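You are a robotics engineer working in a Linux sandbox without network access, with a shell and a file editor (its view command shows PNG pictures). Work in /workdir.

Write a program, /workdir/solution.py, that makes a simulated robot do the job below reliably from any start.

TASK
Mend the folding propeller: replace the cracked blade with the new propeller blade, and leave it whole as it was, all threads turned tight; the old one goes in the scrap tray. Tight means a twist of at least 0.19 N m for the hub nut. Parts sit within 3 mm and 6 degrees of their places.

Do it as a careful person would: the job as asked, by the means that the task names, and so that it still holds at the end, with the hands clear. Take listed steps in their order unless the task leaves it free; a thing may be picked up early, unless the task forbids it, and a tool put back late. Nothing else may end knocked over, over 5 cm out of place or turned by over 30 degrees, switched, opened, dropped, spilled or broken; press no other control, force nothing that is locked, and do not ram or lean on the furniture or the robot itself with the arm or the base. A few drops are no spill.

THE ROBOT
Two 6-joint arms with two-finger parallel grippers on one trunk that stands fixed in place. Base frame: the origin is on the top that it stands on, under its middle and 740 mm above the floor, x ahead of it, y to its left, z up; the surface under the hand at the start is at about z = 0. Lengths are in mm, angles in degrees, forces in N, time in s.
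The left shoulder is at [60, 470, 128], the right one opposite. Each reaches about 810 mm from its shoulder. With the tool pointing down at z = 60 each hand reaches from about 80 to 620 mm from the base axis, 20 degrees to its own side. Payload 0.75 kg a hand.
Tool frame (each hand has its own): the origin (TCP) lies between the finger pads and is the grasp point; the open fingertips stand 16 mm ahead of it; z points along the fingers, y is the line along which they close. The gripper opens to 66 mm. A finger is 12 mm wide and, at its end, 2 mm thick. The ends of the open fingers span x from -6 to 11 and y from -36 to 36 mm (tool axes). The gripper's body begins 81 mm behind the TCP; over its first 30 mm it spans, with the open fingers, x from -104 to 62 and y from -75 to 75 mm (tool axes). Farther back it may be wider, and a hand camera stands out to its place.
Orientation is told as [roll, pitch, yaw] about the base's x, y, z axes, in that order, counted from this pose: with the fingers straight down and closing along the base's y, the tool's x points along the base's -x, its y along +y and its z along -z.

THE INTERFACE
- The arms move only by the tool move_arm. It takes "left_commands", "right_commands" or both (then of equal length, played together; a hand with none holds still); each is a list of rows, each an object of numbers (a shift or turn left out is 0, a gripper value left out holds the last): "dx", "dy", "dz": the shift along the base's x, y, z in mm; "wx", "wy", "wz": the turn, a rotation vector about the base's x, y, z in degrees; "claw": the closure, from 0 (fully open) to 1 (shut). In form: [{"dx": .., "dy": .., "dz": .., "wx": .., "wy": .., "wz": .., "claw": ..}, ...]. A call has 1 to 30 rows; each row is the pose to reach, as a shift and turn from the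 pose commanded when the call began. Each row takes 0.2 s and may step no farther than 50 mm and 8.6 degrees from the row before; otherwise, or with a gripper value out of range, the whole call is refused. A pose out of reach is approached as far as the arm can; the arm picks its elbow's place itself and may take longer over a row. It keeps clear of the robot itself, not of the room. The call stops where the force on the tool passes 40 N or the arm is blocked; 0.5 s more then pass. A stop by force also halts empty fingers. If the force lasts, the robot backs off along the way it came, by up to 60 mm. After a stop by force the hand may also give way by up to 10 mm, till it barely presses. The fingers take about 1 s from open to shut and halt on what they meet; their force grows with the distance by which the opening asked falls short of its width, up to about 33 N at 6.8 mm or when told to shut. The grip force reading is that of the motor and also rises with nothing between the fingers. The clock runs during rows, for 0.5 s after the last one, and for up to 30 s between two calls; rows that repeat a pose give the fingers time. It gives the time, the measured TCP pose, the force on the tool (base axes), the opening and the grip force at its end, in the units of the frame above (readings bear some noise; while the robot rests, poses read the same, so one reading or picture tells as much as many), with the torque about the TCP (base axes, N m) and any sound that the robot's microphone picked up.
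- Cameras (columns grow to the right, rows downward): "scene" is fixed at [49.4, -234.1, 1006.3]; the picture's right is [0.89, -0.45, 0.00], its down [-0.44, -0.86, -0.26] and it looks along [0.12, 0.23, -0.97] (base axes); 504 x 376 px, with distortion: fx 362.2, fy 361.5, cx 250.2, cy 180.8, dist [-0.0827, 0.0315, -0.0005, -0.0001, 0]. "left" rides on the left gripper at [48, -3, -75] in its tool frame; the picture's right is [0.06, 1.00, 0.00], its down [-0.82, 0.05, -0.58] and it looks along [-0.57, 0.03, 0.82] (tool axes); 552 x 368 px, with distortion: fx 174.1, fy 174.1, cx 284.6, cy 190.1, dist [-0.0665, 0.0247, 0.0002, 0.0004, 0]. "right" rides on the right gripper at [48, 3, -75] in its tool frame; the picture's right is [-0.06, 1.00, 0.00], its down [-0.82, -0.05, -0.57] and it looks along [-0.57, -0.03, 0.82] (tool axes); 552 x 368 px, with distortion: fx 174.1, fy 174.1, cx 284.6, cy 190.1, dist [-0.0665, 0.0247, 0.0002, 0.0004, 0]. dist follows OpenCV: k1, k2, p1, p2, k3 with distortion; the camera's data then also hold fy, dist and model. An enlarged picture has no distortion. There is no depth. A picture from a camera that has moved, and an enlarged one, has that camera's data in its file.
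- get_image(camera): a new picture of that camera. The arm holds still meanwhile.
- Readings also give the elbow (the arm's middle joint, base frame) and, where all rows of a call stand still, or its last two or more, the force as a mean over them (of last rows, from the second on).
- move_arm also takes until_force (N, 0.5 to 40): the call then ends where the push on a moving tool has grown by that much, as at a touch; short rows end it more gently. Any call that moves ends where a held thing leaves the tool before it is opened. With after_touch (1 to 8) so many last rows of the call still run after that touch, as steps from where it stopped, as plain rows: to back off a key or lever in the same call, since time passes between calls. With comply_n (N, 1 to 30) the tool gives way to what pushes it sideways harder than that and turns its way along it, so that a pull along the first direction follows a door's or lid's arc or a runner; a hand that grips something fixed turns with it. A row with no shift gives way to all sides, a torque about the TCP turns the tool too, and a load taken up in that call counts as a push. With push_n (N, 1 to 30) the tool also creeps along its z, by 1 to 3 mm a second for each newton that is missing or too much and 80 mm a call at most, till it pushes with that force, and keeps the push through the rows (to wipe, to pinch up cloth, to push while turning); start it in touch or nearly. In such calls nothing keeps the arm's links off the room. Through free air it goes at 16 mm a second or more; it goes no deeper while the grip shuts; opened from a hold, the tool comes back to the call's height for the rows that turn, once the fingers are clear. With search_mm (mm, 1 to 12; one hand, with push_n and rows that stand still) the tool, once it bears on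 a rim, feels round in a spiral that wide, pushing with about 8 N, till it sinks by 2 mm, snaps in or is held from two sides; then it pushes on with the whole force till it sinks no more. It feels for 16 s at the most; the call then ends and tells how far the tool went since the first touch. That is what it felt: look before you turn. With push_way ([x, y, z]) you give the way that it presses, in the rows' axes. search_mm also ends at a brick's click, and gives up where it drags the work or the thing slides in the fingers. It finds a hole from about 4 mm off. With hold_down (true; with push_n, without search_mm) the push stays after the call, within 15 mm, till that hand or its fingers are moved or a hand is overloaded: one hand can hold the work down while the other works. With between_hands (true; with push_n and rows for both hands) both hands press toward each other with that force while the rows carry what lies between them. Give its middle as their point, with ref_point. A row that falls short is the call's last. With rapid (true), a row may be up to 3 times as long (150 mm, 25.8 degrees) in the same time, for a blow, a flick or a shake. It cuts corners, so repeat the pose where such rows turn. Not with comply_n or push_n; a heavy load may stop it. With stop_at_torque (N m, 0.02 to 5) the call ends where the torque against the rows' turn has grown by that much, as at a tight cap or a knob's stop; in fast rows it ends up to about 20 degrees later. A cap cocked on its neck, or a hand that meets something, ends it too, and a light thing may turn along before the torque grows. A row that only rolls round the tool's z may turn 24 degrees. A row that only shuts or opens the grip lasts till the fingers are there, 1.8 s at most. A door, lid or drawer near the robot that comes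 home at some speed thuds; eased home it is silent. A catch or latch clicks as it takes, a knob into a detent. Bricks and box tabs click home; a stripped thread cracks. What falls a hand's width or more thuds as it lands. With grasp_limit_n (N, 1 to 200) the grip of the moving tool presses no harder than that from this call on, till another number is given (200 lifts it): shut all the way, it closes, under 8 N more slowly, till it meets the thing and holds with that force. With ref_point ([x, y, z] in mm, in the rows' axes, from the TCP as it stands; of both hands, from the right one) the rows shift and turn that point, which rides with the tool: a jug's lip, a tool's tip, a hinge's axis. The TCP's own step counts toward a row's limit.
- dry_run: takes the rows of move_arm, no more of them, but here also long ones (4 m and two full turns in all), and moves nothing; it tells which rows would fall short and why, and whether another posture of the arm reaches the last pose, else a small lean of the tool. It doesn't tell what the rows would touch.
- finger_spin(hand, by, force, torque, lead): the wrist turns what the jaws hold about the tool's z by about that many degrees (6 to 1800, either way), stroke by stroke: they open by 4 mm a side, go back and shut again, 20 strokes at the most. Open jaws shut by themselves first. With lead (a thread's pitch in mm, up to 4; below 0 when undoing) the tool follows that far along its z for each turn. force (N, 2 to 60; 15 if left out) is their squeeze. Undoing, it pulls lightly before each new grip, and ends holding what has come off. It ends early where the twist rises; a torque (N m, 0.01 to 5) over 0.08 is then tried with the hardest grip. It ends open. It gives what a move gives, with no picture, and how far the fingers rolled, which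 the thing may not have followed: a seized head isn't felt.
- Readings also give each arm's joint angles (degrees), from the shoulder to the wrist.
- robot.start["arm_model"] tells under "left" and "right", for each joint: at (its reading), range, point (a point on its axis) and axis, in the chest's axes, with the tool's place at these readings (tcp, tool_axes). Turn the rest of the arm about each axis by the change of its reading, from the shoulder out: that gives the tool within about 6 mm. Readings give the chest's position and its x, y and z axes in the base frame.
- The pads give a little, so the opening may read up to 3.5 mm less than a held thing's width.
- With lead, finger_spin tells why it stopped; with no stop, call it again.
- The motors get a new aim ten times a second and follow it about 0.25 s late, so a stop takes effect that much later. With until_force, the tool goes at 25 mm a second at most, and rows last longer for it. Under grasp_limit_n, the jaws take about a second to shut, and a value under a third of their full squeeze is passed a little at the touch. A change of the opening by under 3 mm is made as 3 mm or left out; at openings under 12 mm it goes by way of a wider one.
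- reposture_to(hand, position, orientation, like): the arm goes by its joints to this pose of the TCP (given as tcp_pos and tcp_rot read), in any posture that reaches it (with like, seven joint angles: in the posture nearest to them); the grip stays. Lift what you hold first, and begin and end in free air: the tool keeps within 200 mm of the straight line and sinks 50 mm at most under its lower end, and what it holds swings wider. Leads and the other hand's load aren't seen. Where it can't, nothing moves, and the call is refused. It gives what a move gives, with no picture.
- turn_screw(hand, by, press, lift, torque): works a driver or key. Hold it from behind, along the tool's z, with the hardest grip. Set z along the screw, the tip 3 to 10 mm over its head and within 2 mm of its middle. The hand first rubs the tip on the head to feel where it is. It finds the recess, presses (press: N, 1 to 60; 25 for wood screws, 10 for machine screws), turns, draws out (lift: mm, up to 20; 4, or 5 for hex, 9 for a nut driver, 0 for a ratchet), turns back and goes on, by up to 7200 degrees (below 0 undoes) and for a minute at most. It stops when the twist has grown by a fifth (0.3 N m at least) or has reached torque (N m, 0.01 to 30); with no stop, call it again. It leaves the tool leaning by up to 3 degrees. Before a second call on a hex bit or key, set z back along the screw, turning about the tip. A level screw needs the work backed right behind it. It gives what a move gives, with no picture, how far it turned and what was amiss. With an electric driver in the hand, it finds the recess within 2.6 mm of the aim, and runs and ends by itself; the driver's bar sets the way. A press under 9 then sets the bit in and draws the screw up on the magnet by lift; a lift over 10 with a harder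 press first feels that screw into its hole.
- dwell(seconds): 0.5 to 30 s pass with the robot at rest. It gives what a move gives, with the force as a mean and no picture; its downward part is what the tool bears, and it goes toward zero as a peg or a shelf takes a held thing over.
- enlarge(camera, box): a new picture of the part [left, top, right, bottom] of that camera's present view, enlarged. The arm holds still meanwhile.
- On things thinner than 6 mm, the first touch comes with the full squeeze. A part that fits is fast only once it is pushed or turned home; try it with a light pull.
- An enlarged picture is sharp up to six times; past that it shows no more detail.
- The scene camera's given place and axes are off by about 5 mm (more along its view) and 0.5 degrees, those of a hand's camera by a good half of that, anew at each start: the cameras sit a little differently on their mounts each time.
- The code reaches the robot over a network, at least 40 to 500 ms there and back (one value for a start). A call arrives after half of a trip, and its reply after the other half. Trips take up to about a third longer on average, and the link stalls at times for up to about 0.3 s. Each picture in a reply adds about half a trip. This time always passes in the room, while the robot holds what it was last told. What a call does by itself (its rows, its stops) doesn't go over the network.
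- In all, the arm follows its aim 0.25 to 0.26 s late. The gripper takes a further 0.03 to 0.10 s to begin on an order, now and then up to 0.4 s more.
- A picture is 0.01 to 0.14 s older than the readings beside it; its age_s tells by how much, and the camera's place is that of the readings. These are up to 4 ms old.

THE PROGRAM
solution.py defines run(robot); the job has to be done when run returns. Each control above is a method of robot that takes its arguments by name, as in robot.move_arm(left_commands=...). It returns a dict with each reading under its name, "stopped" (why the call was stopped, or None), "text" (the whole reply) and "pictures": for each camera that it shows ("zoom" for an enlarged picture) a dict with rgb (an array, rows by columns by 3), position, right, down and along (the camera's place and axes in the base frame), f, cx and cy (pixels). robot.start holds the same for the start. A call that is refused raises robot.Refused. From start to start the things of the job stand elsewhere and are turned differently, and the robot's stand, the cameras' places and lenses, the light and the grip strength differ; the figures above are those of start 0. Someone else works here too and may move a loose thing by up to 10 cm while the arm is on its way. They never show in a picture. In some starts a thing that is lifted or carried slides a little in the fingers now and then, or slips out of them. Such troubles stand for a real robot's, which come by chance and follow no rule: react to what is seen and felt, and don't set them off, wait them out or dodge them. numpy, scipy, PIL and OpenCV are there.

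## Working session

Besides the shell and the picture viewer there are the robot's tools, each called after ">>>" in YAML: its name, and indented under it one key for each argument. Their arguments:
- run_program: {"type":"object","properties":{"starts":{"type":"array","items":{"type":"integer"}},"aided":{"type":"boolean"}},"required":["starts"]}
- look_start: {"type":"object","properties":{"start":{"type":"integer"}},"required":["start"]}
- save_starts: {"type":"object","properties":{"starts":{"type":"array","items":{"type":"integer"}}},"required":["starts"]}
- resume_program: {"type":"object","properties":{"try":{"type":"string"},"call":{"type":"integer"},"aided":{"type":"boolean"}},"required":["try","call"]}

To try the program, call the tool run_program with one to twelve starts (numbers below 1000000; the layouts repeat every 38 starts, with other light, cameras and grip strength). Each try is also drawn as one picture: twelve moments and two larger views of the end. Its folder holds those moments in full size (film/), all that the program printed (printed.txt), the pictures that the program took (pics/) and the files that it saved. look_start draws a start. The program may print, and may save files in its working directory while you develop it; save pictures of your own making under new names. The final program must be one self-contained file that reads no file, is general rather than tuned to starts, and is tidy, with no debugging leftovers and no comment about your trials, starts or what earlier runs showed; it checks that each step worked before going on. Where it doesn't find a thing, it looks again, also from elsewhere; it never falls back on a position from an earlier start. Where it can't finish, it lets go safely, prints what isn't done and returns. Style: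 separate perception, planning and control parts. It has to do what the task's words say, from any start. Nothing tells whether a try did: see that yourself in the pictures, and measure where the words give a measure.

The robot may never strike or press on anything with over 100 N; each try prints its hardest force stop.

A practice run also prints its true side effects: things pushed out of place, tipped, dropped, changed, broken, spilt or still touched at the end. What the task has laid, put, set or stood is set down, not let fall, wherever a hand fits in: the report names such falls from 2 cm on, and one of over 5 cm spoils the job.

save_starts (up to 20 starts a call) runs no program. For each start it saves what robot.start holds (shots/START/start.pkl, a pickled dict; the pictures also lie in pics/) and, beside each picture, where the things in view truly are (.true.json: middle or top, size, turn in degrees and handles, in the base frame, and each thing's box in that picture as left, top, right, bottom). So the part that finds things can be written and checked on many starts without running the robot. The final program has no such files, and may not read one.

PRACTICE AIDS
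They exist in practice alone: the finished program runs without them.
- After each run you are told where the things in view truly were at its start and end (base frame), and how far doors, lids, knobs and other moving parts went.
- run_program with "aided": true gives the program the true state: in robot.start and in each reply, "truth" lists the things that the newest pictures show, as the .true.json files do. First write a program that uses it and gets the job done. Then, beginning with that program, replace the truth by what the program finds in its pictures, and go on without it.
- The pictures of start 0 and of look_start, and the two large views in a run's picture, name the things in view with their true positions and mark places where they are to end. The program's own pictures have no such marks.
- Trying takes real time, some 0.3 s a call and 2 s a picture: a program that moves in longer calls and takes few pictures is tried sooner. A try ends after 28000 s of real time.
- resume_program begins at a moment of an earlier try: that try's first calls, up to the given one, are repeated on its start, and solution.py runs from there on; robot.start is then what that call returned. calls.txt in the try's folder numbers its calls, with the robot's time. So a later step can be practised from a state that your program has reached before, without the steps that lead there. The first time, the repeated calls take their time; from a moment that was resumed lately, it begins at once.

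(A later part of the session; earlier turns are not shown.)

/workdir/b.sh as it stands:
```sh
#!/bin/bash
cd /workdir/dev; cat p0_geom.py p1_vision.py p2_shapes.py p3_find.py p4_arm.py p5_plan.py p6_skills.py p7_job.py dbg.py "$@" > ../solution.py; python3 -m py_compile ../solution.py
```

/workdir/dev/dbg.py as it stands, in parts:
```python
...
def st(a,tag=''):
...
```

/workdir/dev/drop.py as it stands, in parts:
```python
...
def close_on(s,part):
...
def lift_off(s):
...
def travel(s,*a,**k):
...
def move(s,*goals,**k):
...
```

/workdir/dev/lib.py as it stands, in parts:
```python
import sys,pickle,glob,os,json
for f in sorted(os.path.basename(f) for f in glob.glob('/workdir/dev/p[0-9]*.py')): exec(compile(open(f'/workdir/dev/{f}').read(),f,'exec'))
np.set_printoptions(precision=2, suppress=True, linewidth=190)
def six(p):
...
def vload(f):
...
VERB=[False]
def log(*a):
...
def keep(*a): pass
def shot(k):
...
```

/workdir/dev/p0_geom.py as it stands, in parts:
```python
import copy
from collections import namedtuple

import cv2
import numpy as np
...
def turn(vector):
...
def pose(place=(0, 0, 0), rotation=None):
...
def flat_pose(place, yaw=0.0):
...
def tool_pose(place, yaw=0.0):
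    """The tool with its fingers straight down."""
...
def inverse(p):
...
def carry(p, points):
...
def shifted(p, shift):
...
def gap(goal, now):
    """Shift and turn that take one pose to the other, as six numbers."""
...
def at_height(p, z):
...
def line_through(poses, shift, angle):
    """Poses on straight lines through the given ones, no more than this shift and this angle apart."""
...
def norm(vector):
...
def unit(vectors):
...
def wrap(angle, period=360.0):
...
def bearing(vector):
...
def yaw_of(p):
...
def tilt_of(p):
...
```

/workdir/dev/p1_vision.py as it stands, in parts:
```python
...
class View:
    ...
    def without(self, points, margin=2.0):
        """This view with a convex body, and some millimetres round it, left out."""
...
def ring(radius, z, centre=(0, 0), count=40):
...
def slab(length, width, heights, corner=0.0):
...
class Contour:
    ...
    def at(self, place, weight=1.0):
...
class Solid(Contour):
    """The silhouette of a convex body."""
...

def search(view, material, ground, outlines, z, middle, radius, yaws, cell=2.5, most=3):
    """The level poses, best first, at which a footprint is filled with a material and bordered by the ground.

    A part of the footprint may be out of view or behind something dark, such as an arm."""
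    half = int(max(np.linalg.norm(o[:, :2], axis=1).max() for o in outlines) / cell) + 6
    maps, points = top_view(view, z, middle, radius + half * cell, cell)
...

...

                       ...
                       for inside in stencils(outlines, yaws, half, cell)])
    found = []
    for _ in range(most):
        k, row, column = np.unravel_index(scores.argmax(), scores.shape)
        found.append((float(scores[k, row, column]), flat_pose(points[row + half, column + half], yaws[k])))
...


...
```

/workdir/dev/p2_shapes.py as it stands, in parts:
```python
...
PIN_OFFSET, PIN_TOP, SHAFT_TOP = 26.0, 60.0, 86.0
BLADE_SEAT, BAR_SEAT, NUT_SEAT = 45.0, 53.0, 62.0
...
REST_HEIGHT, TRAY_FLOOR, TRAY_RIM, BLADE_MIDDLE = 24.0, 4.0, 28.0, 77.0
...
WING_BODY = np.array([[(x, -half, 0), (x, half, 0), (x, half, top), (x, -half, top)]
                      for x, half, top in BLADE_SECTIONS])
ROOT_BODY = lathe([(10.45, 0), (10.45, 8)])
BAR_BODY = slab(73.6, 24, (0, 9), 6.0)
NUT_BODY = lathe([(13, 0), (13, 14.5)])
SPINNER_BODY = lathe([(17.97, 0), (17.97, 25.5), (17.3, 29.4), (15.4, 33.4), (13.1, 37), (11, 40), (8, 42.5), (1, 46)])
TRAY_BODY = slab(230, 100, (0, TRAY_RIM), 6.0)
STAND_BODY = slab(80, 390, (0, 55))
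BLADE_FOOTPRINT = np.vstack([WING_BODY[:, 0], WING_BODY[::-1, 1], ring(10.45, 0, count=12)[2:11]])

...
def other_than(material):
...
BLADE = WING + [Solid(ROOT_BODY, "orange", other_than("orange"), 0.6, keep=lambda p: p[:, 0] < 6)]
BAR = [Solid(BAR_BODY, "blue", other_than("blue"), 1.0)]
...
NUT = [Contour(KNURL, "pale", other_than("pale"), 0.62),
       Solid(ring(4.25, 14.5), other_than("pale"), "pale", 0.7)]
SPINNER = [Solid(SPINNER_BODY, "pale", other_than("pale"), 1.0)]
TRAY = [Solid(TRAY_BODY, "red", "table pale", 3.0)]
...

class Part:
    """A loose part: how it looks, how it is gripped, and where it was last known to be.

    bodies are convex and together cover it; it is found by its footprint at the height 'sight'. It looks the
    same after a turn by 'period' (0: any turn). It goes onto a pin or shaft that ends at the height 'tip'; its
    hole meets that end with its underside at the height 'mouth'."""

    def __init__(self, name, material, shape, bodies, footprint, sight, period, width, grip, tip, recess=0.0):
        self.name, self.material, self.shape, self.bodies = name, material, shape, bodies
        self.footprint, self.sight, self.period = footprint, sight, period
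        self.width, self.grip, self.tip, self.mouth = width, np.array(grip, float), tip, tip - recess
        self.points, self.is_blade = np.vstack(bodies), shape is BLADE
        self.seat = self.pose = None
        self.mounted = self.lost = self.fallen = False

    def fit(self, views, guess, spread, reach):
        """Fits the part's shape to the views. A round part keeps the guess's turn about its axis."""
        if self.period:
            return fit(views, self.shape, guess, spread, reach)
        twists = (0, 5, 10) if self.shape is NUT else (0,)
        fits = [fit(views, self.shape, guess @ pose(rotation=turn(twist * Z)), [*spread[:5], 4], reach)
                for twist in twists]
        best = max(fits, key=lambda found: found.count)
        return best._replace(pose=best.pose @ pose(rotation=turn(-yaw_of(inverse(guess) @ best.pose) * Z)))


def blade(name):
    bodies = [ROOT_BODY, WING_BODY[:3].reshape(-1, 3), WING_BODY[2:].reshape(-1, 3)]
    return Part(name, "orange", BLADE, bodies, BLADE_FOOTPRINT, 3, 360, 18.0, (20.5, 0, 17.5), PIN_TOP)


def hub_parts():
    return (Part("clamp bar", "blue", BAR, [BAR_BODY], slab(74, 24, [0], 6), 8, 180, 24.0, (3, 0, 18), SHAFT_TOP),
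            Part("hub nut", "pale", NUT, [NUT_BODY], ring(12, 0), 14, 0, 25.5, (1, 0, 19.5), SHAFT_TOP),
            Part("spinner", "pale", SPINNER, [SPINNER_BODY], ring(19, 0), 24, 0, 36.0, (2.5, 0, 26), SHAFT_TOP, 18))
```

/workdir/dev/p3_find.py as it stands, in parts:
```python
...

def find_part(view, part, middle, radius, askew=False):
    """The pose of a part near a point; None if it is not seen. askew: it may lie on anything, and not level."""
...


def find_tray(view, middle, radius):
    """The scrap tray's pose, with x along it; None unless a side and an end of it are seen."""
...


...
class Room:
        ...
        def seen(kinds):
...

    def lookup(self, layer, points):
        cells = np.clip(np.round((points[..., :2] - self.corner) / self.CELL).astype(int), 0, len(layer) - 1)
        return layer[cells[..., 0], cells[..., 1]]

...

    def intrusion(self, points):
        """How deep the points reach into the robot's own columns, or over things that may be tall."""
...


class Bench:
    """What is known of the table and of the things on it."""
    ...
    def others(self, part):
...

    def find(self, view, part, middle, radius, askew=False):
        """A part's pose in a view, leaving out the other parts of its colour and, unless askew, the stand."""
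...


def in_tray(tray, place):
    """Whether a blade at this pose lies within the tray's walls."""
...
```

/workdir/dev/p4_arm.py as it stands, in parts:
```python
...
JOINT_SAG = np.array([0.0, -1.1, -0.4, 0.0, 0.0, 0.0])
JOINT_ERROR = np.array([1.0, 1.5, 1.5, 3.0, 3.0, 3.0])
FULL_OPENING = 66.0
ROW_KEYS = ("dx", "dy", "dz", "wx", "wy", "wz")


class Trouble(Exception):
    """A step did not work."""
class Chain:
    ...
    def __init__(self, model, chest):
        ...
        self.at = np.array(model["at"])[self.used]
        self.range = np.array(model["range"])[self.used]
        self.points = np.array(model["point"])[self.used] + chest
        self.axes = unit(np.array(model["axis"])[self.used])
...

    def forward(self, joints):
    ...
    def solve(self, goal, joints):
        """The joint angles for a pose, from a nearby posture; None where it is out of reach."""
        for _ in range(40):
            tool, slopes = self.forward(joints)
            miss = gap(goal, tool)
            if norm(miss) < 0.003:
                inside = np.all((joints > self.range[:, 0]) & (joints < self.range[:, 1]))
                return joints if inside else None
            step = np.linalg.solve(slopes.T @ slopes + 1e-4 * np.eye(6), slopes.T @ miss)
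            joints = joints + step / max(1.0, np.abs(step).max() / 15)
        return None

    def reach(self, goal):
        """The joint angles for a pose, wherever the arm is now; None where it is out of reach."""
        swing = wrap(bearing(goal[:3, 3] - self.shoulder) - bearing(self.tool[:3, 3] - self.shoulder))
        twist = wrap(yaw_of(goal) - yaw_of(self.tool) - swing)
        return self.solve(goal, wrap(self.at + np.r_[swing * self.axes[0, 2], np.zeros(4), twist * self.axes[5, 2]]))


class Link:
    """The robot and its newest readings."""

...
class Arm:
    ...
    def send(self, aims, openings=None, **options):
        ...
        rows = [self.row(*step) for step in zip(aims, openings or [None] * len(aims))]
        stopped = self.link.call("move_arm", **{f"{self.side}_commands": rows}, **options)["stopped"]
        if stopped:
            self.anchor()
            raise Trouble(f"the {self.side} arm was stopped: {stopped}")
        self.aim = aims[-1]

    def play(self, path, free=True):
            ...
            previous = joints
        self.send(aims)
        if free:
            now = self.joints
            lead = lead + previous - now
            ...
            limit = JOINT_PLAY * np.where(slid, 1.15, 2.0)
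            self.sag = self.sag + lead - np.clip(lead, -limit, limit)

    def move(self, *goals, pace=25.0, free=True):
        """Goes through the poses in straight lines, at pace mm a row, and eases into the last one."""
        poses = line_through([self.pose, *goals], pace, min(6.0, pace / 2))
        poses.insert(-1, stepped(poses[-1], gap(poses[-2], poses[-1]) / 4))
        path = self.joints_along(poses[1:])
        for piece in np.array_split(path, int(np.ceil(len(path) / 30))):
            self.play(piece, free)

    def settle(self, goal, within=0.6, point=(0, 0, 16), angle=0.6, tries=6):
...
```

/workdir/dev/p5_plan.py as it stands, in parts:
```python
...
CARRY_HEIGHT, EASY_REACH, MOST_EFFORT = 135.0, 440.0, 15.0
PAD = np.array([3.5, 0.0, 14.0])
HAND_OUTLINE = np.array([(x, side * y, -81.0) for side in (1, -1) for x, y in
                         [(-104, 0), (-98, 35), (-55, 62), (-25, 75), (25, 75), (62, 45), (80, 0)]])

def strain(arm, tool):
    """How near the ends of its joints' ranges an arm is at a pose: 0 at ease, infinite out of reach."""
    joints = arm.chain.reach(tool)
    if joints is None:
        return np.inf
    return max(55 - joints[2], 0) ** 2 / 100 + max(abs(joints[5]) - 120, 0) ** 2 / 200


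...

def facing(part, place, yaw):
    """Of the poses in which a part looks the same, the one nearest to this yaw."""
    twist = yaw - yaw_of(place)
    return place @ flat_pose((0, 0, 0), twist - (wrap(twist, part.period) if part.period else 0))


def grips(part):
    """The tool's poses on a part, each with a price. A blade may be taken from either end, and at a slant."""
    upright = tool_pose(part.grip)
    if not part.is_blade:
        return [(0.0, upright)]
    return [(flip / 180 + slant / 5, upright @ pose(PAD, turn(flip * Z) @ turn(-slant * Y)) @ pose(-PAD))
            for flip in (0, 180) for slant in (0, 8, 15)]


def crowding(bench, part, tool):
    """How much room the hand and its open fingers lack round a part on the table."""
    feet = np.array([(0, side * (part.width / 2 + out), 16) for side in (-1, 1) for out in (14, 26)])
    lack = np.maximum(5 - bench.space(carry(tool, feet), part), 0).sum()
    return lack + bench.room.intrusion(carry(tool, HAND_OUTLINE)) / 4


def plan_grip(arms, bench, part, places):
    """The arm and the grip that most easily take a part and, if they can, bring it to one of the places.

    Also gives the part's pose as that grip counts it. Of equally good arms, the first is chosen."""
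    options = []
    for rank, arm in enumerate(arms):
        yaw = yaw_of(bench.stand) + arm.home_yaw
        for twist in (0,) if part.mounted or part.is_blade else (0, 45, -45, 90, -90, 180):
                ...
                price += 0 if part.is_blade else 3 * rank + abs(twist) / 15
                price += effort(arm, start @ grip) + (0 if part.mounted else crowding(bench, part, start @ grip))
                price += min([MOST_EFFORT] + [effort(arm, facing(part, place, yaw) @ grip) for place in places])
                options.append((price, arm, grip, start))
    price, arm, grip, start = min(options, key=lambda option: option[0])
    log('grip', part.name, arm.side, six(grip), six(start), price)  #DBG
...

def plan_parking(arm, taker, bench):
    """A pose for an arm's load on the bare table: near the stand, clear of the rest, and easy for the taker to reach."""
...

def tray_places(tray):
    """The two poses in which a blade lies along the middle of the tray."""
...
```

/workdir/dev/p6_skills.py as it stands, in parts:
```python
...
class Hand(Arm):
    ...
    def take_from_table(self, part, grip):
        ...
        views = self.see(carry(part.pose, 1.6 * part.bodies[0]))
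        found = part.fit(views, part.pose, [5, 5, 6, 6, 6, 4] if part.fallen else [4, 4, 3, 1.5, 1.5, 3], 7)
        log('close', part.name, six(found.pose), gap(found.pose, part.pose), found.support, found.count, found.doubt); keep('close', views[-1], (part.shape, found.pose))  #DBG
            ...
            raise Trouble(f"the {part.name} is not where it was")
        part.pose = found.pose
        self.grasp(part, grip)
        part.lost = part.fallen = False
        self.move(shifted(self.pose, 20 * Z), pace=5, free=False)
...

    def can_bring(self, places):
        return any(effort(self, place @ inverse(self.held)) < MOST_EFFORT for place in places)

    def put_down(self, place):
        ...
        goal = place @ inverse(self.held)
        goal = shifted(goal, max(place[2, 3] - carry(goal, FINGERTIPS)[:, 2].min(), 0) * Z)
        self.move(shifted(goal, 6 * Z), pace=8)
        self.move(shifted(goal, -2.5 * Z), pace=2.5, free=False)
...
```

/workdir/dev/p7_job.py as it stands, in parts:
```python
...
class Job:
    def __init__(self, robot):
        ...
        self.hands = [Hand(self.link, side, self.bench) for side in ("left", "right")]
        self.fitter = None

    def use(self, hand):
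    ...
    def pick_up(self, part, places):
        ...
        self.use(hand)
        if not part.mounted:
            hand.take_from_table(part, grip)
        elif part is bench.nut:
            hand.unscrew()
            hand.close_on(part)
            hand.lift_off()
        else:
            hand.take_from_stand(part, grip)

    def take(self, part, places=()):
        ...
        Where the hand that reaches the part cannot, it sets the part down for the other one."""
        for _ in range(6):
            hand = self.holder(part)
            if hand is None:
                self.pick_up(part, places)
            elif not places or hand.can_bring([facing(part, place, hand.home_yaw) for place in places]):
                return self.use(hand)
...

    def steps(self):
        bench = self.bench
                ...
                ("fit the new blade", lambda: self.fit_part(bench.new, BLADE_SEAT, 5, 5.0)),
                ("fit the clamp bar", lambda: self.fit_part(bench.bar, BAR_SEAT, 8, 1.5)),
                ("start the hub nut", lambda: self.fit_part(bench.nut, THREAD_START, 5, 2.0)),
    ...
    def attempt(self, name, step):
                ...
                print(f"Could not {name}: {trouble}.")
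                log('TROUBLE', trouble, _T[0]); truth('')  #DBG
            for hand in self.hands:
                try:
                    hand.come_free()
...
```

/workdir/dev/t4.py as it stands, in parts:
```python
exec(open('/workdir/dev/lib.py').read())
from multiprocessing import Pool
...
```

```bash
cd /workdir; cat > dev/ed.py <<'E'
def sub(f,a,b):
    f='/workdir/dev/'+f; s=open(f).read(); assert s.count(a)==1,(f,a,s.count(a)); open(f,'w').write(s.replace(a,b))
def between(f,a,b,new):
    f='/workdir/dev/'+f; s=open(f).read(); assert s.count(a)==1,(a,s.count(a)); i=s.index(a); j=s.index(b,i+1) if b else len(s); open(f,'w').write(s[:i]+new+s[j:])
E
python3 - <<'E'
exec(open('/workdir/dev/ed.py').read())
f='p4_arm.py'
sub(f,'''FULL_OPENING = 66.0
''','''STRAIGHT_ELBOW, EASY_BENDS = 13.0, (10.0, 80.0, 0.0, 90.0)
FULL_OPENING = 66.0
''')
sub(f,'''        self.range = np.array(model["range"])[self.used]
''','''        self.low, self.high = np.array(model["range"], float)[self.used].T
        self.low[2] = STRAIGHT_ELBOW
''')
between(f,'''        for _ in range(40):
            tool, slopes''','class Link','''        for _ in range(40):
            joints = np.clip(joints, self.low, self.high)
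            tool, slopes = self.forward(joints)
            miss = gap(goal, tool)
            if norm(miss) < 0.003:
                return joints
            step = np.linalg.solve(slopes.T @ slopes + 1e-4 * np.eye(6), slopes.T @ miss)
            joints = joints + step / max(1.0, np.abs(step).max() / 15)
        return None

    def reach(self, goal):
        """The joint angles for a pose, wherever the arm is now; None where it is out of reach."""
        swing = wrap(bearing(goal[:3, 3] - self.shoulder) - bearing(self.tool[:3, 3] - self.shoulder))
        twist = wrap(heading(goal) - heading(self.tool) - swing)
        return self.solve(goal, wrap(np.r_[self.at[0] + swing * self.axes[0, 2], EASY_BENDS,
                                           self.at[5] + twist * self.axes[5, 2]]))


''')
sub(f,'heading(goal) - heading(self.tool)','yaw_of(goal) - yaw_of(self.tool)')
sub(f,'''        stopped = self.link.call("move_arm", **{f"{self.side}_commands": rows}, **options)["stopped"]
        if stopped:
            self.anchor()
            raise Trouble(f"the {self.side} arm was stopped: {stopped}")
''','''        reply = self.link.call("move_arm", **{f"{self.side}_commands": rows}, **options)
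        if reply["stopped"] or "out of reach" in reply["text"]:
            self.anchor()
            raise Trouble(f"the {self.side} arm did not get there: {reply['stopped'] or 'out of reach'}")
''')
sub(f,'''        self.send(aims)
        if free:
''','''        aims = line_through([self.aim, *aims], ROW_SHIFT, ROW_TURN)[1:]
        for piece in np.array_split(aims, int(np.ceil(len(aims) / ROW_COUNT))):
            self.send(piece)
        if free:
''')
sub(f,'''            self.sag = self.sag + lead - np.clip(lead, -limit, limit)
''','''            sag = self.sag + lead - np.clip(lead, -limit, limit)
            if np.abs(sag - JOINT_SAG).max() > 3:
                self.anchor()
                raise Trouble(f"the {self.side} arm is held back")
            self.sag = sag
''')
sub(f,'''        path = self.joints_along(poses[1:])
        for piece in np.array_split(path, int(np.ceil(len(path) / 30))):
            self.play(piece, free)
''','''        self.play(self.joints_along(poses[1:]), free)
''')
sub(f,'''ROW_KEYS = ("dx", "dy", "dz", "wx", "wy", "wz")
''','''ROW_KEYS = ("dx", "dy", "dz", "wx", "wy", "wz")
ROW_SHIFT, ROW_TURN, ROW_COUNT = 49.0, 8.5, 30
''')
E
cat > /tmp/a.py <<'E'
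exec(open('/workdir/dev/lib.py').read())
class R: pass
for k in range(100):
    s,T=shot(k); r=R(); r.start=s; L=Link.__new__(Link); L.readings=s
    for side in('left','right'):
        h=Hand(L,side,Bench()); j=h.joints
        ends=[within_reach(h, at_height(p, max(p[2, 3], 135))) for p in (h.pose, h.rest_pose)]
        try: P=np.array(h.joints_along(line_through([h.pose,*ends],25,6)[1:])); e=P[:,2].min(); st=np.abs(np.diff(np.vstack([j,P]),axis=0)).max()
        except Trouble as t: e=-1; st=0
        if e<25 or st>16: print(k,side,six(h.pose),j,e,st)
        if side=='left' and k in(0,20,48):
            G=[tool_pose((x,y,z),yaw) for x in range(-50,600,50) for y in range(-200,600,50) for z in(20,135) for yaw in(-90,0,60,-170)]
            print(k,sum(h.chain.reach(g) is not None for g in G),len(G))
E
python3 /tmp/a.py;  sed 's#/workdir/dev/#/workdir/old/dev_ctx5/#g' dev/lib.py > /tmp/lib_old.py; sed 's#/workdir/dev/lib.py#/tmp/lib_old.py#' /tmp/a.py > /tmp/a2.py; python3 /tmp/a2.py
```

```text
0 1246 1664
20 1246 1664
20 right [351.42 -45.81 239.3   -1.19   0.88   0.2 ] [ 55.5  48.   11.    0.1 122.5  55.3] 30.932449650065273 19.932449650065273
48 1246 1664
88 right [350.8 -49.4 246.4  -0.6   0.5   0.2] [ 55.33  43.39  18.61   0.12 118.81  55.14] 18.608467465970975 20.835103386596735
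0 1246 1664
20 1246 1664
20 right [351.42 -45.81 239.3   -1.19   0.88   0.2 ] [ 55.5  48.   11.    0.1 122.5  55.3] -1 0
48 1246 1664
88 right [350.8 -49.4 246.4  -0.6   0.5   0.2] [ 55.33  43.39  18.61   0.12 118.81  55.14] 18.608467465970975 20.835103386596735
```

```bash
cd /workdir; python3 - <<'E'
exec(open('/workdir/dev/ed.py').read())
f='p1_vision.py'
sub(f,'''def search(view, material, ground, outlines, z, middle, radius, yaws, cell=2.5, most=3):
    """The level poses, best first, at which a footprint is filled with a material and bordered by the ground.

    A part of the footprint may be out of view or behind something dark, such as an arm."""
''','''def search(view, material, ground, outlines, z, middle, radius, yaws, cell=2.5, allowed=None):
    """The three best level poses, with their scores, at which a footprint is of a material and has ground round it.

    A part of the footprint may be out of view or behind something dark, such as an arm. allowed(points) tells
    where the thing can be."""
''')
sub(f,'''    found = []
    for _ in range(most):
''','''    if allowed:
        scores *= allowed(points[half:-half, half:-half])
    found = []
    for _ in range(3):
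''')

f='p2_shapes.py'
sub(f,'''STAND_BODY = slab(80, 390, (0, 55))
''','''TRAY_WALLS = [wall * side for wall in (slab(230, 4, [TRAY_RIM]) + 48 * Y, slab(4, 100, [TRAY_RIM]) + 113 * X)
              for side in (1, (-1, -1, 1))]
STAND_BODY = slab(80, 390, (0, 55))
STAND_BLOCKS = [slab(80, 300, [7]), ring(31, BLADE_SEAT), ring(4, SHAFT_TOP)]
STAND_BLOCKS += [block * side for block in (slab(48, 20, [BLADE_SEAT]) + 131 * Y, ring(3, PIN_TOP) + PIN_OFFSET * Y)
                 for side in (1, (1, -1, 1))]
''')
sub(f,'''SPINNER = [Solid''','''NUT_FROM_SIDE = [Solid(NUT_BODY, "pale", other_than("pale"), 0.7)]
SPINNER = [Solid''')
between(f,'class Part:',None,'''class Part:
    """A loose part: how it looks, how it is gripped, and where it was last known to be.

    bodies are convex and together cover it; it is found by its footprint at the height 'sight'. It looks the
    same after a turn by 'period' (0: any turn). It goes onto a pin or shaft that ends at the height 'tip'; its
    hole meets that end with its underside at the height 'mouth'. 'toppled' is how a round part lies on its side."""

    def __init__(self, name, material, shape, bodies, footprint, sight, period, width, grip,
                 tip=SHAFT_TOP, recess=0.0, toppled=None):
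        self.name, self.material, self.shape, self.bodies = name, material, shape, bodies
        self.footprint, self.sight, self.period, self.toppled = footprint, sight, period, toppled
        self.width, self.grip, self.tip, self.mouth = width, np.array(grip, float), tip, tip - recess
        self.points, self.is_blade = np.vstack(bodies), shape is BLADE
        self.seat = self.pose = None
        self.mounted = self.lost = self.fallen = False

    def on_side(self, place):
        return not self.period and tilt_of(place) > 50

    def fit(self, views, guess, spread, reach):
        """Fits the part's shape to the views. A round part keeps the guess's turn about its axis."""
        if self.period:
            return fit(views, self.shape, guess, spread, reach)
        if self.shape is not NUT:
            best = fit(views, self.shape, guess, spread, reach)
        elif unit(carry(inverse(guess), views[0].camera[:3, 3]))[2] < 0.5:
            best = fit(views, NUT_FROM_SIDE, guess, spread, reach)
        else:
            best = max((fit(views, NUT, guess @ flat_pose((0, 0, 0), twist), [*spread[:5], 4], reach)
                        for twist in (0, 5, 10)), key=lambda found: found.count)
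        return best._replace(pose=best.pose @ flat_pose((0, 0, 0), -yaw_of(inverse(guess) @ best.pose)))


def blade(name):
    bodies = [ROOT_BODY, WING_BODY[:3].reshape(-1, 3), WING_BODY[2:].reshape(-1, 3)]
    return Part(name, "orange", BLADE, bodies, BLADE_FOOTPRINT, 3, 360, 18.0, (20.5, 0, 17.5), PIN_TOP)


def hub_parts():
    return (Part("clamp bar", "blue", BAR, [BAR_BODY], slab(74, 24, [0], 6), 8, 180, 24.0, (3, 0, 18)),
            Part("hub nut", "pale", NUT, [NUT_BODY], ring(12, 0), 14, 0, 25.5, (1, 0, 19.5),
                 toppled=pose(13 * Z, turn(90 * Y)) @ pose(-7.25 * Z)),
            Part("spinner", "pale", SPINNER, [SPINNER_BODY], ring(19, 0), 24, 0, 36.0, (2.5, 0, 26), recess=18,
                 toppled=pose(18.4 * Z, turn(114 * Y)) @ pose(-23 * Z)))
''')

f='p3_find.py'
between(f,'def find_part','def find_tray','''def find_part(view, part, middle, radius, allowed, fallen):
    """The pose of a part near a point; None if it is not seen. One that has fallen may lie on anything, anyhow."""
    levels, ground = [TRAY_FLOOR, REST_HEIGHT] if part.is_blade else [0.0], "table wood red"
    if fallen:
        levels, ground = [TRAY_FLOOR, REST_HEIGHT, BLADE_SEAT] if part.period else [2.0], other_than(part.material)
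    yaws, cell = np.arange(0, part.period or 1, 4.0), 2.5 if part.period else 1.5
    guesses = [(score, shifted(place, -part.sight * Z)) for z in levels for score, place in
               search(view, part.material, ground, [part.footprint], z + part.sight, middle, radius, yaws, cell, allowed)]
    guesses.sort(key=lambda guess: -guess[0])
    log('find', part.name, [round(g[0], 2) for g in guesses])  #DBG
    guesses = [guess for score, guess in guesses[:4] if score > max(0.3, 0.75 * guesses[0][0])]
    if part.is_blade:
        guesses += [guess @ flat_pose((2 * BLADE_MIDDLE, 0, 0), 180) for guess in guesses]
    fits = [(1.0, part.fit([view], guess, [8, 8, 4, 1, 1, 5], 8)) for guess in guesses]
    if fallen:
        fits += [(0.7, part.fit([view], guess, [10, 10, 15 if part.period else 3, 10, 15, 6], 12)) for guess in guesses]
    if fallen and not part.period:
        fits += [(1.0, part.fit([view], flat_pose(guess[:3, 3], yaw) @ part.toppled, [8, 8, 2, 2, 2, 20], 8))
                 for guess in guesses for yaw in range(0, 360, 45)]
    for k, f in fits: log('   fit', k, six(f.pose), tilt_of(f.pose), f.support, f.count)  #DBG
    rated = [(likely * found.support ** 2 * found.count, found.pose) for likely, found in fits if found.support > 0.4]
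    return max(rated, key=lambda option: option[0])[1] if rated else None


''')
sub(f,'''    def intrusion(self, points):''','''    def is_low(self, points):
        return self.lookup(self.depth, points) < 10

    def relief(self, bodies):
        """A map of how high these convex bodies reach."""
        layer = np.zeros_like(self.bare)
        for body in sorted(bodies, key=lambda body: body[:, 2].max()):
            cv2.fillConvexPoly(layer, cv2.convexHull(self.cells(body)[:, ::-1].astype(np.int32)), body[:, 2].max())
        return layer

    def clash(self, relief, points):
        """How deep the points reach into the things of a relief."""
        tops = self.lookup(relief, points)
        return float(np.max(np.where(tops > 0, np.maximum(tops - points[..., 2], 0), 0)))

    def intrusion(self, points):''')
sub(f,'''    def lookup(self, layer, points):
        cells = np.clip(np.round((points[..., :2] - self.corner) / self.CELL).astype(int), 0, len(layer) - 1)
''','''    def cells(self, points):
        return np.round((points[..., :2] - self.corner) / self.CELL).astype(int)

    def lookup(self, layer, points):
        cells = np.clip(self.cells(points), 0, len(layer) - 1)
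''')
between(f,'    def find(self, view','def in_tray','''    def relief(self, part):
        """A map of how high the job's things reach, this part aside."""
        things = [(self.stand, STAND_BLOCKS)] + [(other.pose, other.bodies) for other in self.others(part)]
        if self.tray is not None:
            things.append((self.tray, TRAY_WALLS))
        return self.room.relief([carry(place, body) for place, bodies in things for body in bodies])

    def find(self, view, part, middle, radius, fallen=False):
        """A part's pose in a view, leaving out the things that it could be mixed up with."""
        for other in self.others(part):
            if other.material == part.material:
                view = view.without(carry(other.pose, other.points), 4)
        if not fallen:
            view = view.without(carry(self.stand, STAND_BODY), 0)
        elif part.material == "pale":
            view = view.without(carry(self.stand, STAND_BLOCKS[0]), 2)
        found = find_part(view, part, middle, radius, None if part.is_blade else self.room.is_low, fallen)
        keep('find', view, *([] if found is None else [(part.shape, found)])); truth(part.name.split()[-1])  #DBG
        return found


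''')
E
cat > /tmp/a.py <<'E'
exec(open('/workdir/dev/lib.py').read())
b=Bench()
p=b.spinner; print(carry(p.toppled,p.points)[:,2].min(), carry(b.nut.toppled,b.nut.points)[:,2].min())
VERB[0]=True
for f,p,mid in [('027_start25/v131',b.bar,(283,87)),('027_start25/v134',b.bar,(270,90)),('027_start25/v174',b.bar,(270,90)),('027_start30/v047',b.spinner,(199,28)),('027_start30/v056',b.spinner,(260,36)),('027_start27/v158',b.cracked,(200,-75)),('027_start22/v445',b.spinner,(15,-90)),('027_start21/v047',b.spinner,(230,63))]:
    if not os.path.exists(f'runs/{f}_find.pkl'): print('no',f); continue
    v,ps=vload(f'runs/{f}_find.pkl'); VERB[0]=False
    r=find_part(v,p,mid,130,None,True); print(f,None if r is None else (r[:3,3],carry(r,p.points.max(0)/2+p.points.min(0)/2),bearing(r[:3,2]),yaw_of(r),tilt_of(r), p.fit([v],r,[.1]*6,1)[1:3]))
E
python3 /tmp/a.py
```

```text
-0.007450932902116847 -1.7763568394002505e-15
027_start25/v131 (array([269.22,  92.16,  17.  ]), array([269.21,  90.68,  21.25]), -90.43466837522746, 87.15803650546167, 19.24048112084695, (0.9655172413793104, 196))
027_start25/v134 (array([270.26,  87.59,  13.21]), array([270.05,  86.12,  17.46]), -98.34577199672897, 87.76017694669788, 19.278589031577766, (0.9359605911330049, 190))
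027_start25/v174 (array([272.65,  88.49,  -1.64]), array([272.65,  88.44,   2.86]), -98.28007867177111, 90.44670489232749, 0.5546500260241244, (1.0, 203))
027_start30/v047 (array([252.83,  14.18,  28.17]), array([258.94,  34.04,  18.3 ]), 72.90360417785433, -90.60515118201106, 115.40616619744736, (0.9841269841269841, 186))
027_start30/v056 (array([253.51,  14.61,  26.92]), array([259.35,  34.63,  17.21]), 73.71396543879479, -132.50817997930758, 114.97376794476362, (0.9340659340659341, 170))
027_start27/v158 (array([199.58, -95.71,  47.63]), array([ 253.47, -146.72,   28.49]), -8.207383103674923, -44.080193402221674, 21.13019579090833, (0.9109311740890689, 225))
027_start22/v445 (array([ -1.16, -98.14,  25.85]), array([ 18.31, -90.81,  16.06]), 20.6390632190556, -136.53450022320953, 115.18450705756737, (0.9615384615384616, 175))
027_start21/v047 (array([255.08,  92.32,  -1.69]), array([254.89,  92.39,  21.31]), 160.0458435404973, -6.252942313807905e-06, 0.5038719495893232, (1.0, 170))
```

```bash
cd /workdir; python3 - <<'E'
exec(open('/workdir/dev/ed.py').read())
f='p3_find.py'
between(f,'def find_part','def find_tray','''def sightings(view, part, middle, radius, allowed, fallen):
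    """The fits of a part to a view, near a point. A part that has fallen may lie on anything, and anyhow."""
    levels, ground = [TRAY_FLOOR, REST_HEIGHT] if part.is_blade else [0.0], "table wood red"
    if fallen:
        levels, ground = [TRAY_FLOOR, REST_HEIGHT, BLADE_SEAT] if part.period else [2.0], other_than(part.material)
    yaws, cell = np.arange(0, part.period or 1, 4.0), 2.5 if part.period else 1.5
    guesses = [(score, shifted(place, -part.sight * Z)) for z in levels for score, place in
               search(view, part.material, ground, [part.footprint], z + part.sight, middle, radius, yaws, cell, allowed)]
    guesses.sort(key=lambda guess: -guess[0])
    log('find', part.name, [round(g[0], 2) for g in guesses])  #DBG
    guesses = [guess for score, guess in guesses[:4] if score > max(0.3, 0.75 * guesses[0][0])]
    if part.is_blade:
        guesses += [guess @ flat_pose((2 * BLADE_MIDDLE, 0, 0), 180) for guess in guesses]
    fits = [part.fit([view], guess, [8, 8, 4, 1, 1, 5], 8) for guess in guesses]
    if fallen:
        fits += [part.fit([view], guess, [10, 10, 15 if part.period else 3, 10, 15, 6], 12) for guess in guesses]
    if fallen and not part.period:
        fits += [part.fit([view], flat_pose(guess[:3, 3], yaw) @ part.toppled, [8, 8, 2, 2, 2, 20], 8)
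                 for guess in guesses for yaw in range(0, 360, 45)]
    for f in fits: f.support > 0.35 and log('   fit', six(f.pose), tilt_of(f.pose), f.support, f.count)  #DBG
    return [found for found in fits if found.support > 0.4]


''')
between(f,'''        found = find_part(view''','def in_tray','''        fits = sightings(view, part, middle, radius, None if part.is_blade else self.room.is_low, fallen)
        if not fits:
            keep('find', view); truth(part.name.split()[-1])  #DBG
            return None
        relief = self.relief(part)

        def rating(found):
            points = carry(found.pose, part.points)
            underside = carry(found.pose, part.footprint)[:, 2].mean() if part.period else points[:, 2].min()
            afloat = fallen and underside > self.room.lookup(relief, points).max() + 6
            return found.support ** 2 * found.count * (0.4 if afloat else 1.0)

        keep('find', view, (part.shape, max(fits, key=rating).pose)); truth(part.name.split()[-1])  #DBG
        return max(fits, key=rating).pose


''')

f='p5_plan.py'
sub(f,'''

def strain(''','''# Sections of a finger: its z in the tool, its ends in x, and its thickness.
FINGER_SECTIONS = [(16, -1, 9, 2), (6, -5, 10, 8), (-4, -8, 12, 14), (-24, -14, 16, 22), (-50, -20, 20, 32)]
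# How far the tool leans to take a part that lies on its side, and to set it down again.
TAKING_LEAN, SETTING_LEAN = 40.0, 50.0


def hand_points(opening):
    """Points on the fingers, at this opening, and on the gripper's body."""
    fingers = [(x, side * (opening / 2 + out), z) for z, *ends, thick in FINGER_SECTIONS
               for x in ends for out in (0, thick) for side in (1, -1)]
    return np.vstack([fingers, HAND_OUTLINE])


def strain(''')
between(f,'def facing(','def crowding','''def facing(part, place, yaw):
    """Of the poses in which a part looks the same, the one nearest to this yaw; on its side, the one with y level."""
    if part.on_side(place):
        return pose(place[:3, 3], turn(bearing(place[:3, 2]) * Z) @ turn(tilt_of(place) * Y))
    twist = yaw - yaw_of(place)
    return place @ flat_pose((0, 0, 0), twist - (wrap(twist, part.period) if part.period else 0))


def grips(part):
    """The tool's poses on a part, each with a price.

    A blade may be taken from either end, and at a slant. A part on its side is taken with the tool leaning
    towards its top."""
    if part.on_side(part.pose):
        middle = min(part.points[:, 2].max() / 2, 14.0) * Z
        return [(price, pose(middle, turn((lean - tilt_of(part.pose)) * Y)) @ tool_pose((0, 0, 0), flip)
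                 @ pose(3 * Z - PAD)) for price, lean in ((0, TAKING_LEAN), (60, 0)) for flip in (0, 180)]
    upright = tool_pose(part.grip)
    if not part.is_blade:
        return [(0.0, upright)]
    return [(flip / 180 + slant / 5, upright @ pose(PAD, turn(flip * Z) @ turn(-slant * Y)) @ pose(-PAD))
            for flip in (0, 180) for slant in (0, 8, 15)]


def clash(bench, relief, tool, opening):
    return bench.room.clash(relief, carry(tool, hand_points(opening)))


''')
sub(f,'''    options = []
    for rank, arm in enumerate(arms):
''','''    options, relief = [], bench.relief(part)
    for rank, arm in enumerate(arms):
''')
sub(f,'''                price += effort(arm, start @ grip) + (0 if part.mounted else crowding(bench, part, start @ grip))
''','''                price += effort(arm, start @ grip)
                if not part.mounted:
                    price += crowding(bench, part, start @ grip) + 3 * clash(bench, relief, start @ grip, part.width + 20)
''')
between(f,'def plan_parking','def tray_places','''def plan_drag(arm, bench, part):
    """The tool's pose with its shut fingers on a flat part, and the shift that draws the part out into the open."""
    relief, ends = bench.relief(part), (45, 130) if part.is_blade else (-13, 13)
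    tools = [tool_pose(carry(part.pose, (x, 0, part.sight)), yaw_of(bench.stand) + arm.home_yaw) @ pose(-FINGERTIP)
             for x in np.linspace(*ends, 4)]
    tool = min(tools, key=lambda tool: 10 * clash(bench, relief, tool, 0) - abs((inverse(bench.stand) @ tool)[0, 3]))
    outline = carry(part.pose, part.footprint)

    def price(shift):
        blocked = sum(bench.room.lookup(relief, outline + share * shift).mean() + clash(
            bench, relief, shifted(tool, share * shift), 0) for share in (0.25, 0.5, 0.75, 1.0))
        return blocked + strain(arm, shifted(tool, shift)) - np.minimum(bench.space(outline + shift, part), 35).mean()

    shift = min(ring(60, 0, count=16), key=price)
    log('drag', six(tool), shift)  #DBG
    return tool, shift


def resting_poses(arm):
    """The poses about a point on the table in which an arm can leave its load.

    A part that it took lying on its side is brought so near upright that it rocks onto its base, or else is laid
    down again another way round."""
    part, slant = arm.load, 180 - tilt_of(arm.held)
    if part.period or slant < 30:
        return [flat_pose((0, 0, 0), yaw_of(tool_pose((0, 0, 0), arm.home_yaw) @ arm.held))]
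    lean = max(slant - SETTING_LEAN, 0)
    tipped = pose(part.width / 2 * np.sin(np.radians(lean)) * Z, turn(lean * Y))
    if slant > tilt_of(part.toppled) - TAKING_LEAN / 2:
        outward = bearing(arm.pose[:3, 3] - arm.chain.shoulder)
        return [flat_pose((0, 0, 0), outward + yaw) @ part.toppled for yaw in (135, 180, 225)]
    return [flat_pose((0, 0, 0), yaw) @ tipped for yaw in range(0, 360, 45)]


def plan_parking(arm, taker, bench):
    """A pose for an arm's load on the bare table: near the stand, clear of the rest, and easy for the taker to reach."""
    part, grip, relief = arm.load, inverse(arm.held), bench.relief(arm.load)
    spine = np.outer(np.linspace(*np.sort(part.points[:, 0])[[0, -1]] + (13, -13), 7), X)
    parked = [other.pose[:2, 3] for other in bench.others(part) if not other.mounted]
    options = []
    for x, y, resting in product((*range(-150, -80, 15), *range(90, 220, 15)), range(-240, 241, 20), resting_poses(arm)):
        place = shifted(resting, carry(bench.stand, (x, y, 0)))
        space = bench.space(carry(place, spine), part).min()
        if space > 35 and all(norm(place[:2, 3] - other) > 78 for other in parked):
            swept = np.vstack([carry(tool, HAND_OUTLINE) for tool in line_through([arm.pose, place @ grip], 20, 8)])
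            stretch = max(norm(gap(place, pose(taker.chain.shoulder))[:2]) - EASY_REACH, 0)
            price = np.hypot(x, y) / 20 + max(48 - space, 0) / 2 + stretch / 10 + bench.room.intrusion(swept)
            options.append((price + 3 * clash(bench, relief, place @ grip, part.width + 16), place))
    options = [(price + effort(arm, place @ grip), place) for price, place in options]
    price, place = min(options, key=lambda option: option[0], default=(np.inf, None))
    if np.isinf(price):
        raise Trouble(f"there is no room to put the {part.name} down")
    log('parking', part.name, six(inverse(bench.stand) @ place), six(place)[:2], price)  #DBG
    return place


''')
sub(f,'''PAD = np.array([3.5, 0.0, 14.0])
''','''PAD, FINGERTIP = np.array([3.5, 0.0, 14.0]), np.array([4.0, 0.0, 16.0])
''')
sub('p0_geom.py','''from collections import namedtuple
''','''from collections import namedtuple
from itertools import product
''')

f='p6_skills.py'
sub(f,'''[5, 5, 6, 6, 6, 4] if part.fallen else''','''[5, 5, 4, 5, 5, 4] if tilt_of(part.pose) > 4 else''')
sub(f,'''        part.pose = found.pose
        self.grasp(part, grip)
''','''        part.pose = facing(part, found.pose, yaw_of(part.pose))
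        self.grasp(part, grip)
''')
sub(f,'''    def can_bring(self, places):
        return any(''','''    def drag(self, part, tool, shift):
        """Draws a flat part over the table with the tips of the shut fingers."""
        part.lost = True
        self.shut()
        self.travel(shifted(tool, 15 * Z))
        self.settle(shifted(tool, 15 * Z), 1.5, angle=1.5, tries=2)
        self.move(shifted(tool, -5 * Z), pace=3, free=False)
        st(self, 'drag from'); truth(part.name.split()[-1])  #DBG
        self.move(shifted(tool, shift - 5 * Z), pace=4, free=False)
        st(self, 'drag to'); truth(part.name.split()[-1])  #DBG
        self.move(shifted(tool, shift + 30 * Z), pace=6, free=False)
        part.pose = shifted(part.pose, shift)

    def holds_askew(self):
        return not self.load.period and tilt_of(self.held) < 150

    def can_bring(self, places):
        return any(''')

f='p7_job.py'
sub(f,'''        self.fitter = None
''','''        self.fitter, self.nut_is_undone = None, False
''')
sub(f,'''        if not part.mounted:
            hand.take_from_table(part, grip)
        elif part is bench.nut:
            hand.unscrew()
            hand.close_on(part)
            hand.lift_off()
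        else:
            hand.take_from_stand(part, grip)
''','''        if part is bench.nut and not self.nut_is_undone:
            hand.unscrew()
            hand.close_on(part)
            hand.lift_off()
            self.nut_is_undone = True
        elif part.mounted:
            hand.take_from_stand(part, grip)
        elif part.period and clash(bench, bench.relief(part), part.pose @ grip, part.width + 20) > 3:
            hand.drag(part, *plan_drag(hand, bench, part))
        else:
            hand.take_from_table(part, grip)
''')
sub(f,'''        for _ in range(6):
            hand = self.holder(part)
            if hand is None:
                self.pick_up(part, places)
''','''        for _ in range(8):
            hand = self.holder(part)
            if hand is None:
                self.pick_up(part, places)
            elif hand.holds_askew():
                self.use(hand).put_down(plan_parking(hand, hand, self.bench))
                part.lost = part.fallen = True
''')
sub(f,'''    def steps(self):''','''    def check_good_blade(self):
        """Puts the good blade back if it has been knocked off its seat."""
        good = self.bench.good
        if good.lost:
            self.locate(good)
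        if not good.mounted:
            self.fit_part(good, BLADE_SEAT, 5, 5.0)

    def steps(self):''')
sub(f,'''                ("fit the clamp bar",''','''                ("keep the good blade in its place", self.check_good_blade),
                ("fit the clamp bar",''')
sub(f,'''                log('TROUBLE', trouble, _T[0]); truth('')  #DBG
''','''                log('TROUBLE', trouble, _T[0]); truth('')  #DBG
                self.bench.good.lost = True
''')
E
./b.sh drop.py; grep -n "def take(" -A22 dev/p7_job.py
```

```text
121:    def take(self, part, places=()):
122-        """Gives a hand that holds a part and can bring it to one of the places.
123-
124-        Where the hand that reaches the part cannot, it sets the part down for the other one."""
125-        for _ in range(8):
126-            hand = self.holder(part)
127-            if hand is None:
128-                self.pick_up(part, places)
129-            elif hand.holds_askew():
130-                self.use(hand).put_down(plan_parking(hand, hand, self.bench))
131-                part.lost = part.fallen = True
132-            elif not places or hand.can_bring([facing(part, place, hand.home_yaw) for place in places]):
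133-                return self.use(hand)
134-            else:
135-                other = next(other for other in self.hands if other is not hand)
136-                self.use(hand).put_down(plan_parking(hand, other, self.bench))
137-        raise Trouble(f"no hand has got the {part.name}")
138-
139-    def set_aside(self, part):
140-        hand = self.take(part)
141-        hand.put_down(plan_parking(hand, self.fitter, self.bench))
142-
143-    def find_tray(self):
```

```bash
cd /workdir; python3 - <<'E'
exec(open('/workdir/dev/ed.py').read())
f='p5_plan.py'
sub(f,'''# How far the tool leans to take a part that lies on its side, and to set it down again.
TAKING_LEAN, SETTING_LEAN = 40.0, 50.0
''','''# A round part that is let go at this tilt rocks onto its base.
ROCKING_TILT = 24.0
''')
sub(f,'''        middle = min(part.points[:, 2].max() / 2, 14.0) * Z
        return [(price, pose(middle, turn((lean - tilt_of(part.pose)) * Y)) @ tool_pose((0, 0, 0), flip)
                 @ pose(3 * Z - PAD)) for price, lean in ((0, TAKING_LEAN), (60, 0)) for flip in (0, 180)]
''','''        middle, tilt = min(part.points[:, 2].max() / 2, 14.0) * Z, tilt_of(part.pose)
        half = (tilt - ROCKING_TILT) / 2
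        return [(price, pose(middle, turn((lean - tilt) * Y)) @ tool_pose((0, 0, 0), flip) @ pose(3 * Z - PAD))
                for price, lean, flip in ((0, half - 5, 0), (0, half + 5, 180), (60, 0, 0), (60, 0, 180))]
''')
sub(f,'''    lean = max(slant - SETTING_LEAN, 0)
    tipped = pose(part.width / 2 * np.sin(np.radians(lean)) * Z, turn(lean * Y))
    if slant > tilt_of(part.toppled) - TAKING_LEAN / 2:
''','''    if slant > tilt_of(part.toppled) - 15:
''')
sub(f,'''    return [flat_pose((0, 0, 0), yaw) @ tipped for''','''    tipped = pose(part.width / 2 * np.sin(np.radians(ROCKING_TILT)) * Z, turn(ROCKING_TILT * Y))
    return [flat_pose((0, 0, 0), yaw) @ tipped for''')
sub(f,'''place = shifted(resting, carry(bench.stand, (x, y, 0)))''','''place = bench.stand @ shifted(resting, (x, y, 0))''')
sub(f,'''    return max(55 - joints[2], 0) ** 2 / 100 + max(abs(joints[5]) - 120, 0) ** 2 / 200
''','''    return (max(55 - joints[2], 0) ** 2 / 100 + max(25 - joints[4], 0) ** 2 / 20
            + max(abs(joints[5]) - 120, 0) ** 2 / 200)
''')
f='p6_skills.py'
sub(f,'''        goal = shifted(goal, max(place[2, 3] - carry(goal, FINGERTIPS)[:, 2].min(), 0) * Z)
''','''        floor, tips = carry(place, self.load.points)[:, 2].min(), carry(goal, FINGERTIPS)[:, 2].min()
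        goal = shifted(goal, max(floor - tips, 0) * Z)
''')
E
./b.sh drop.py
```

```text
(no output)
```

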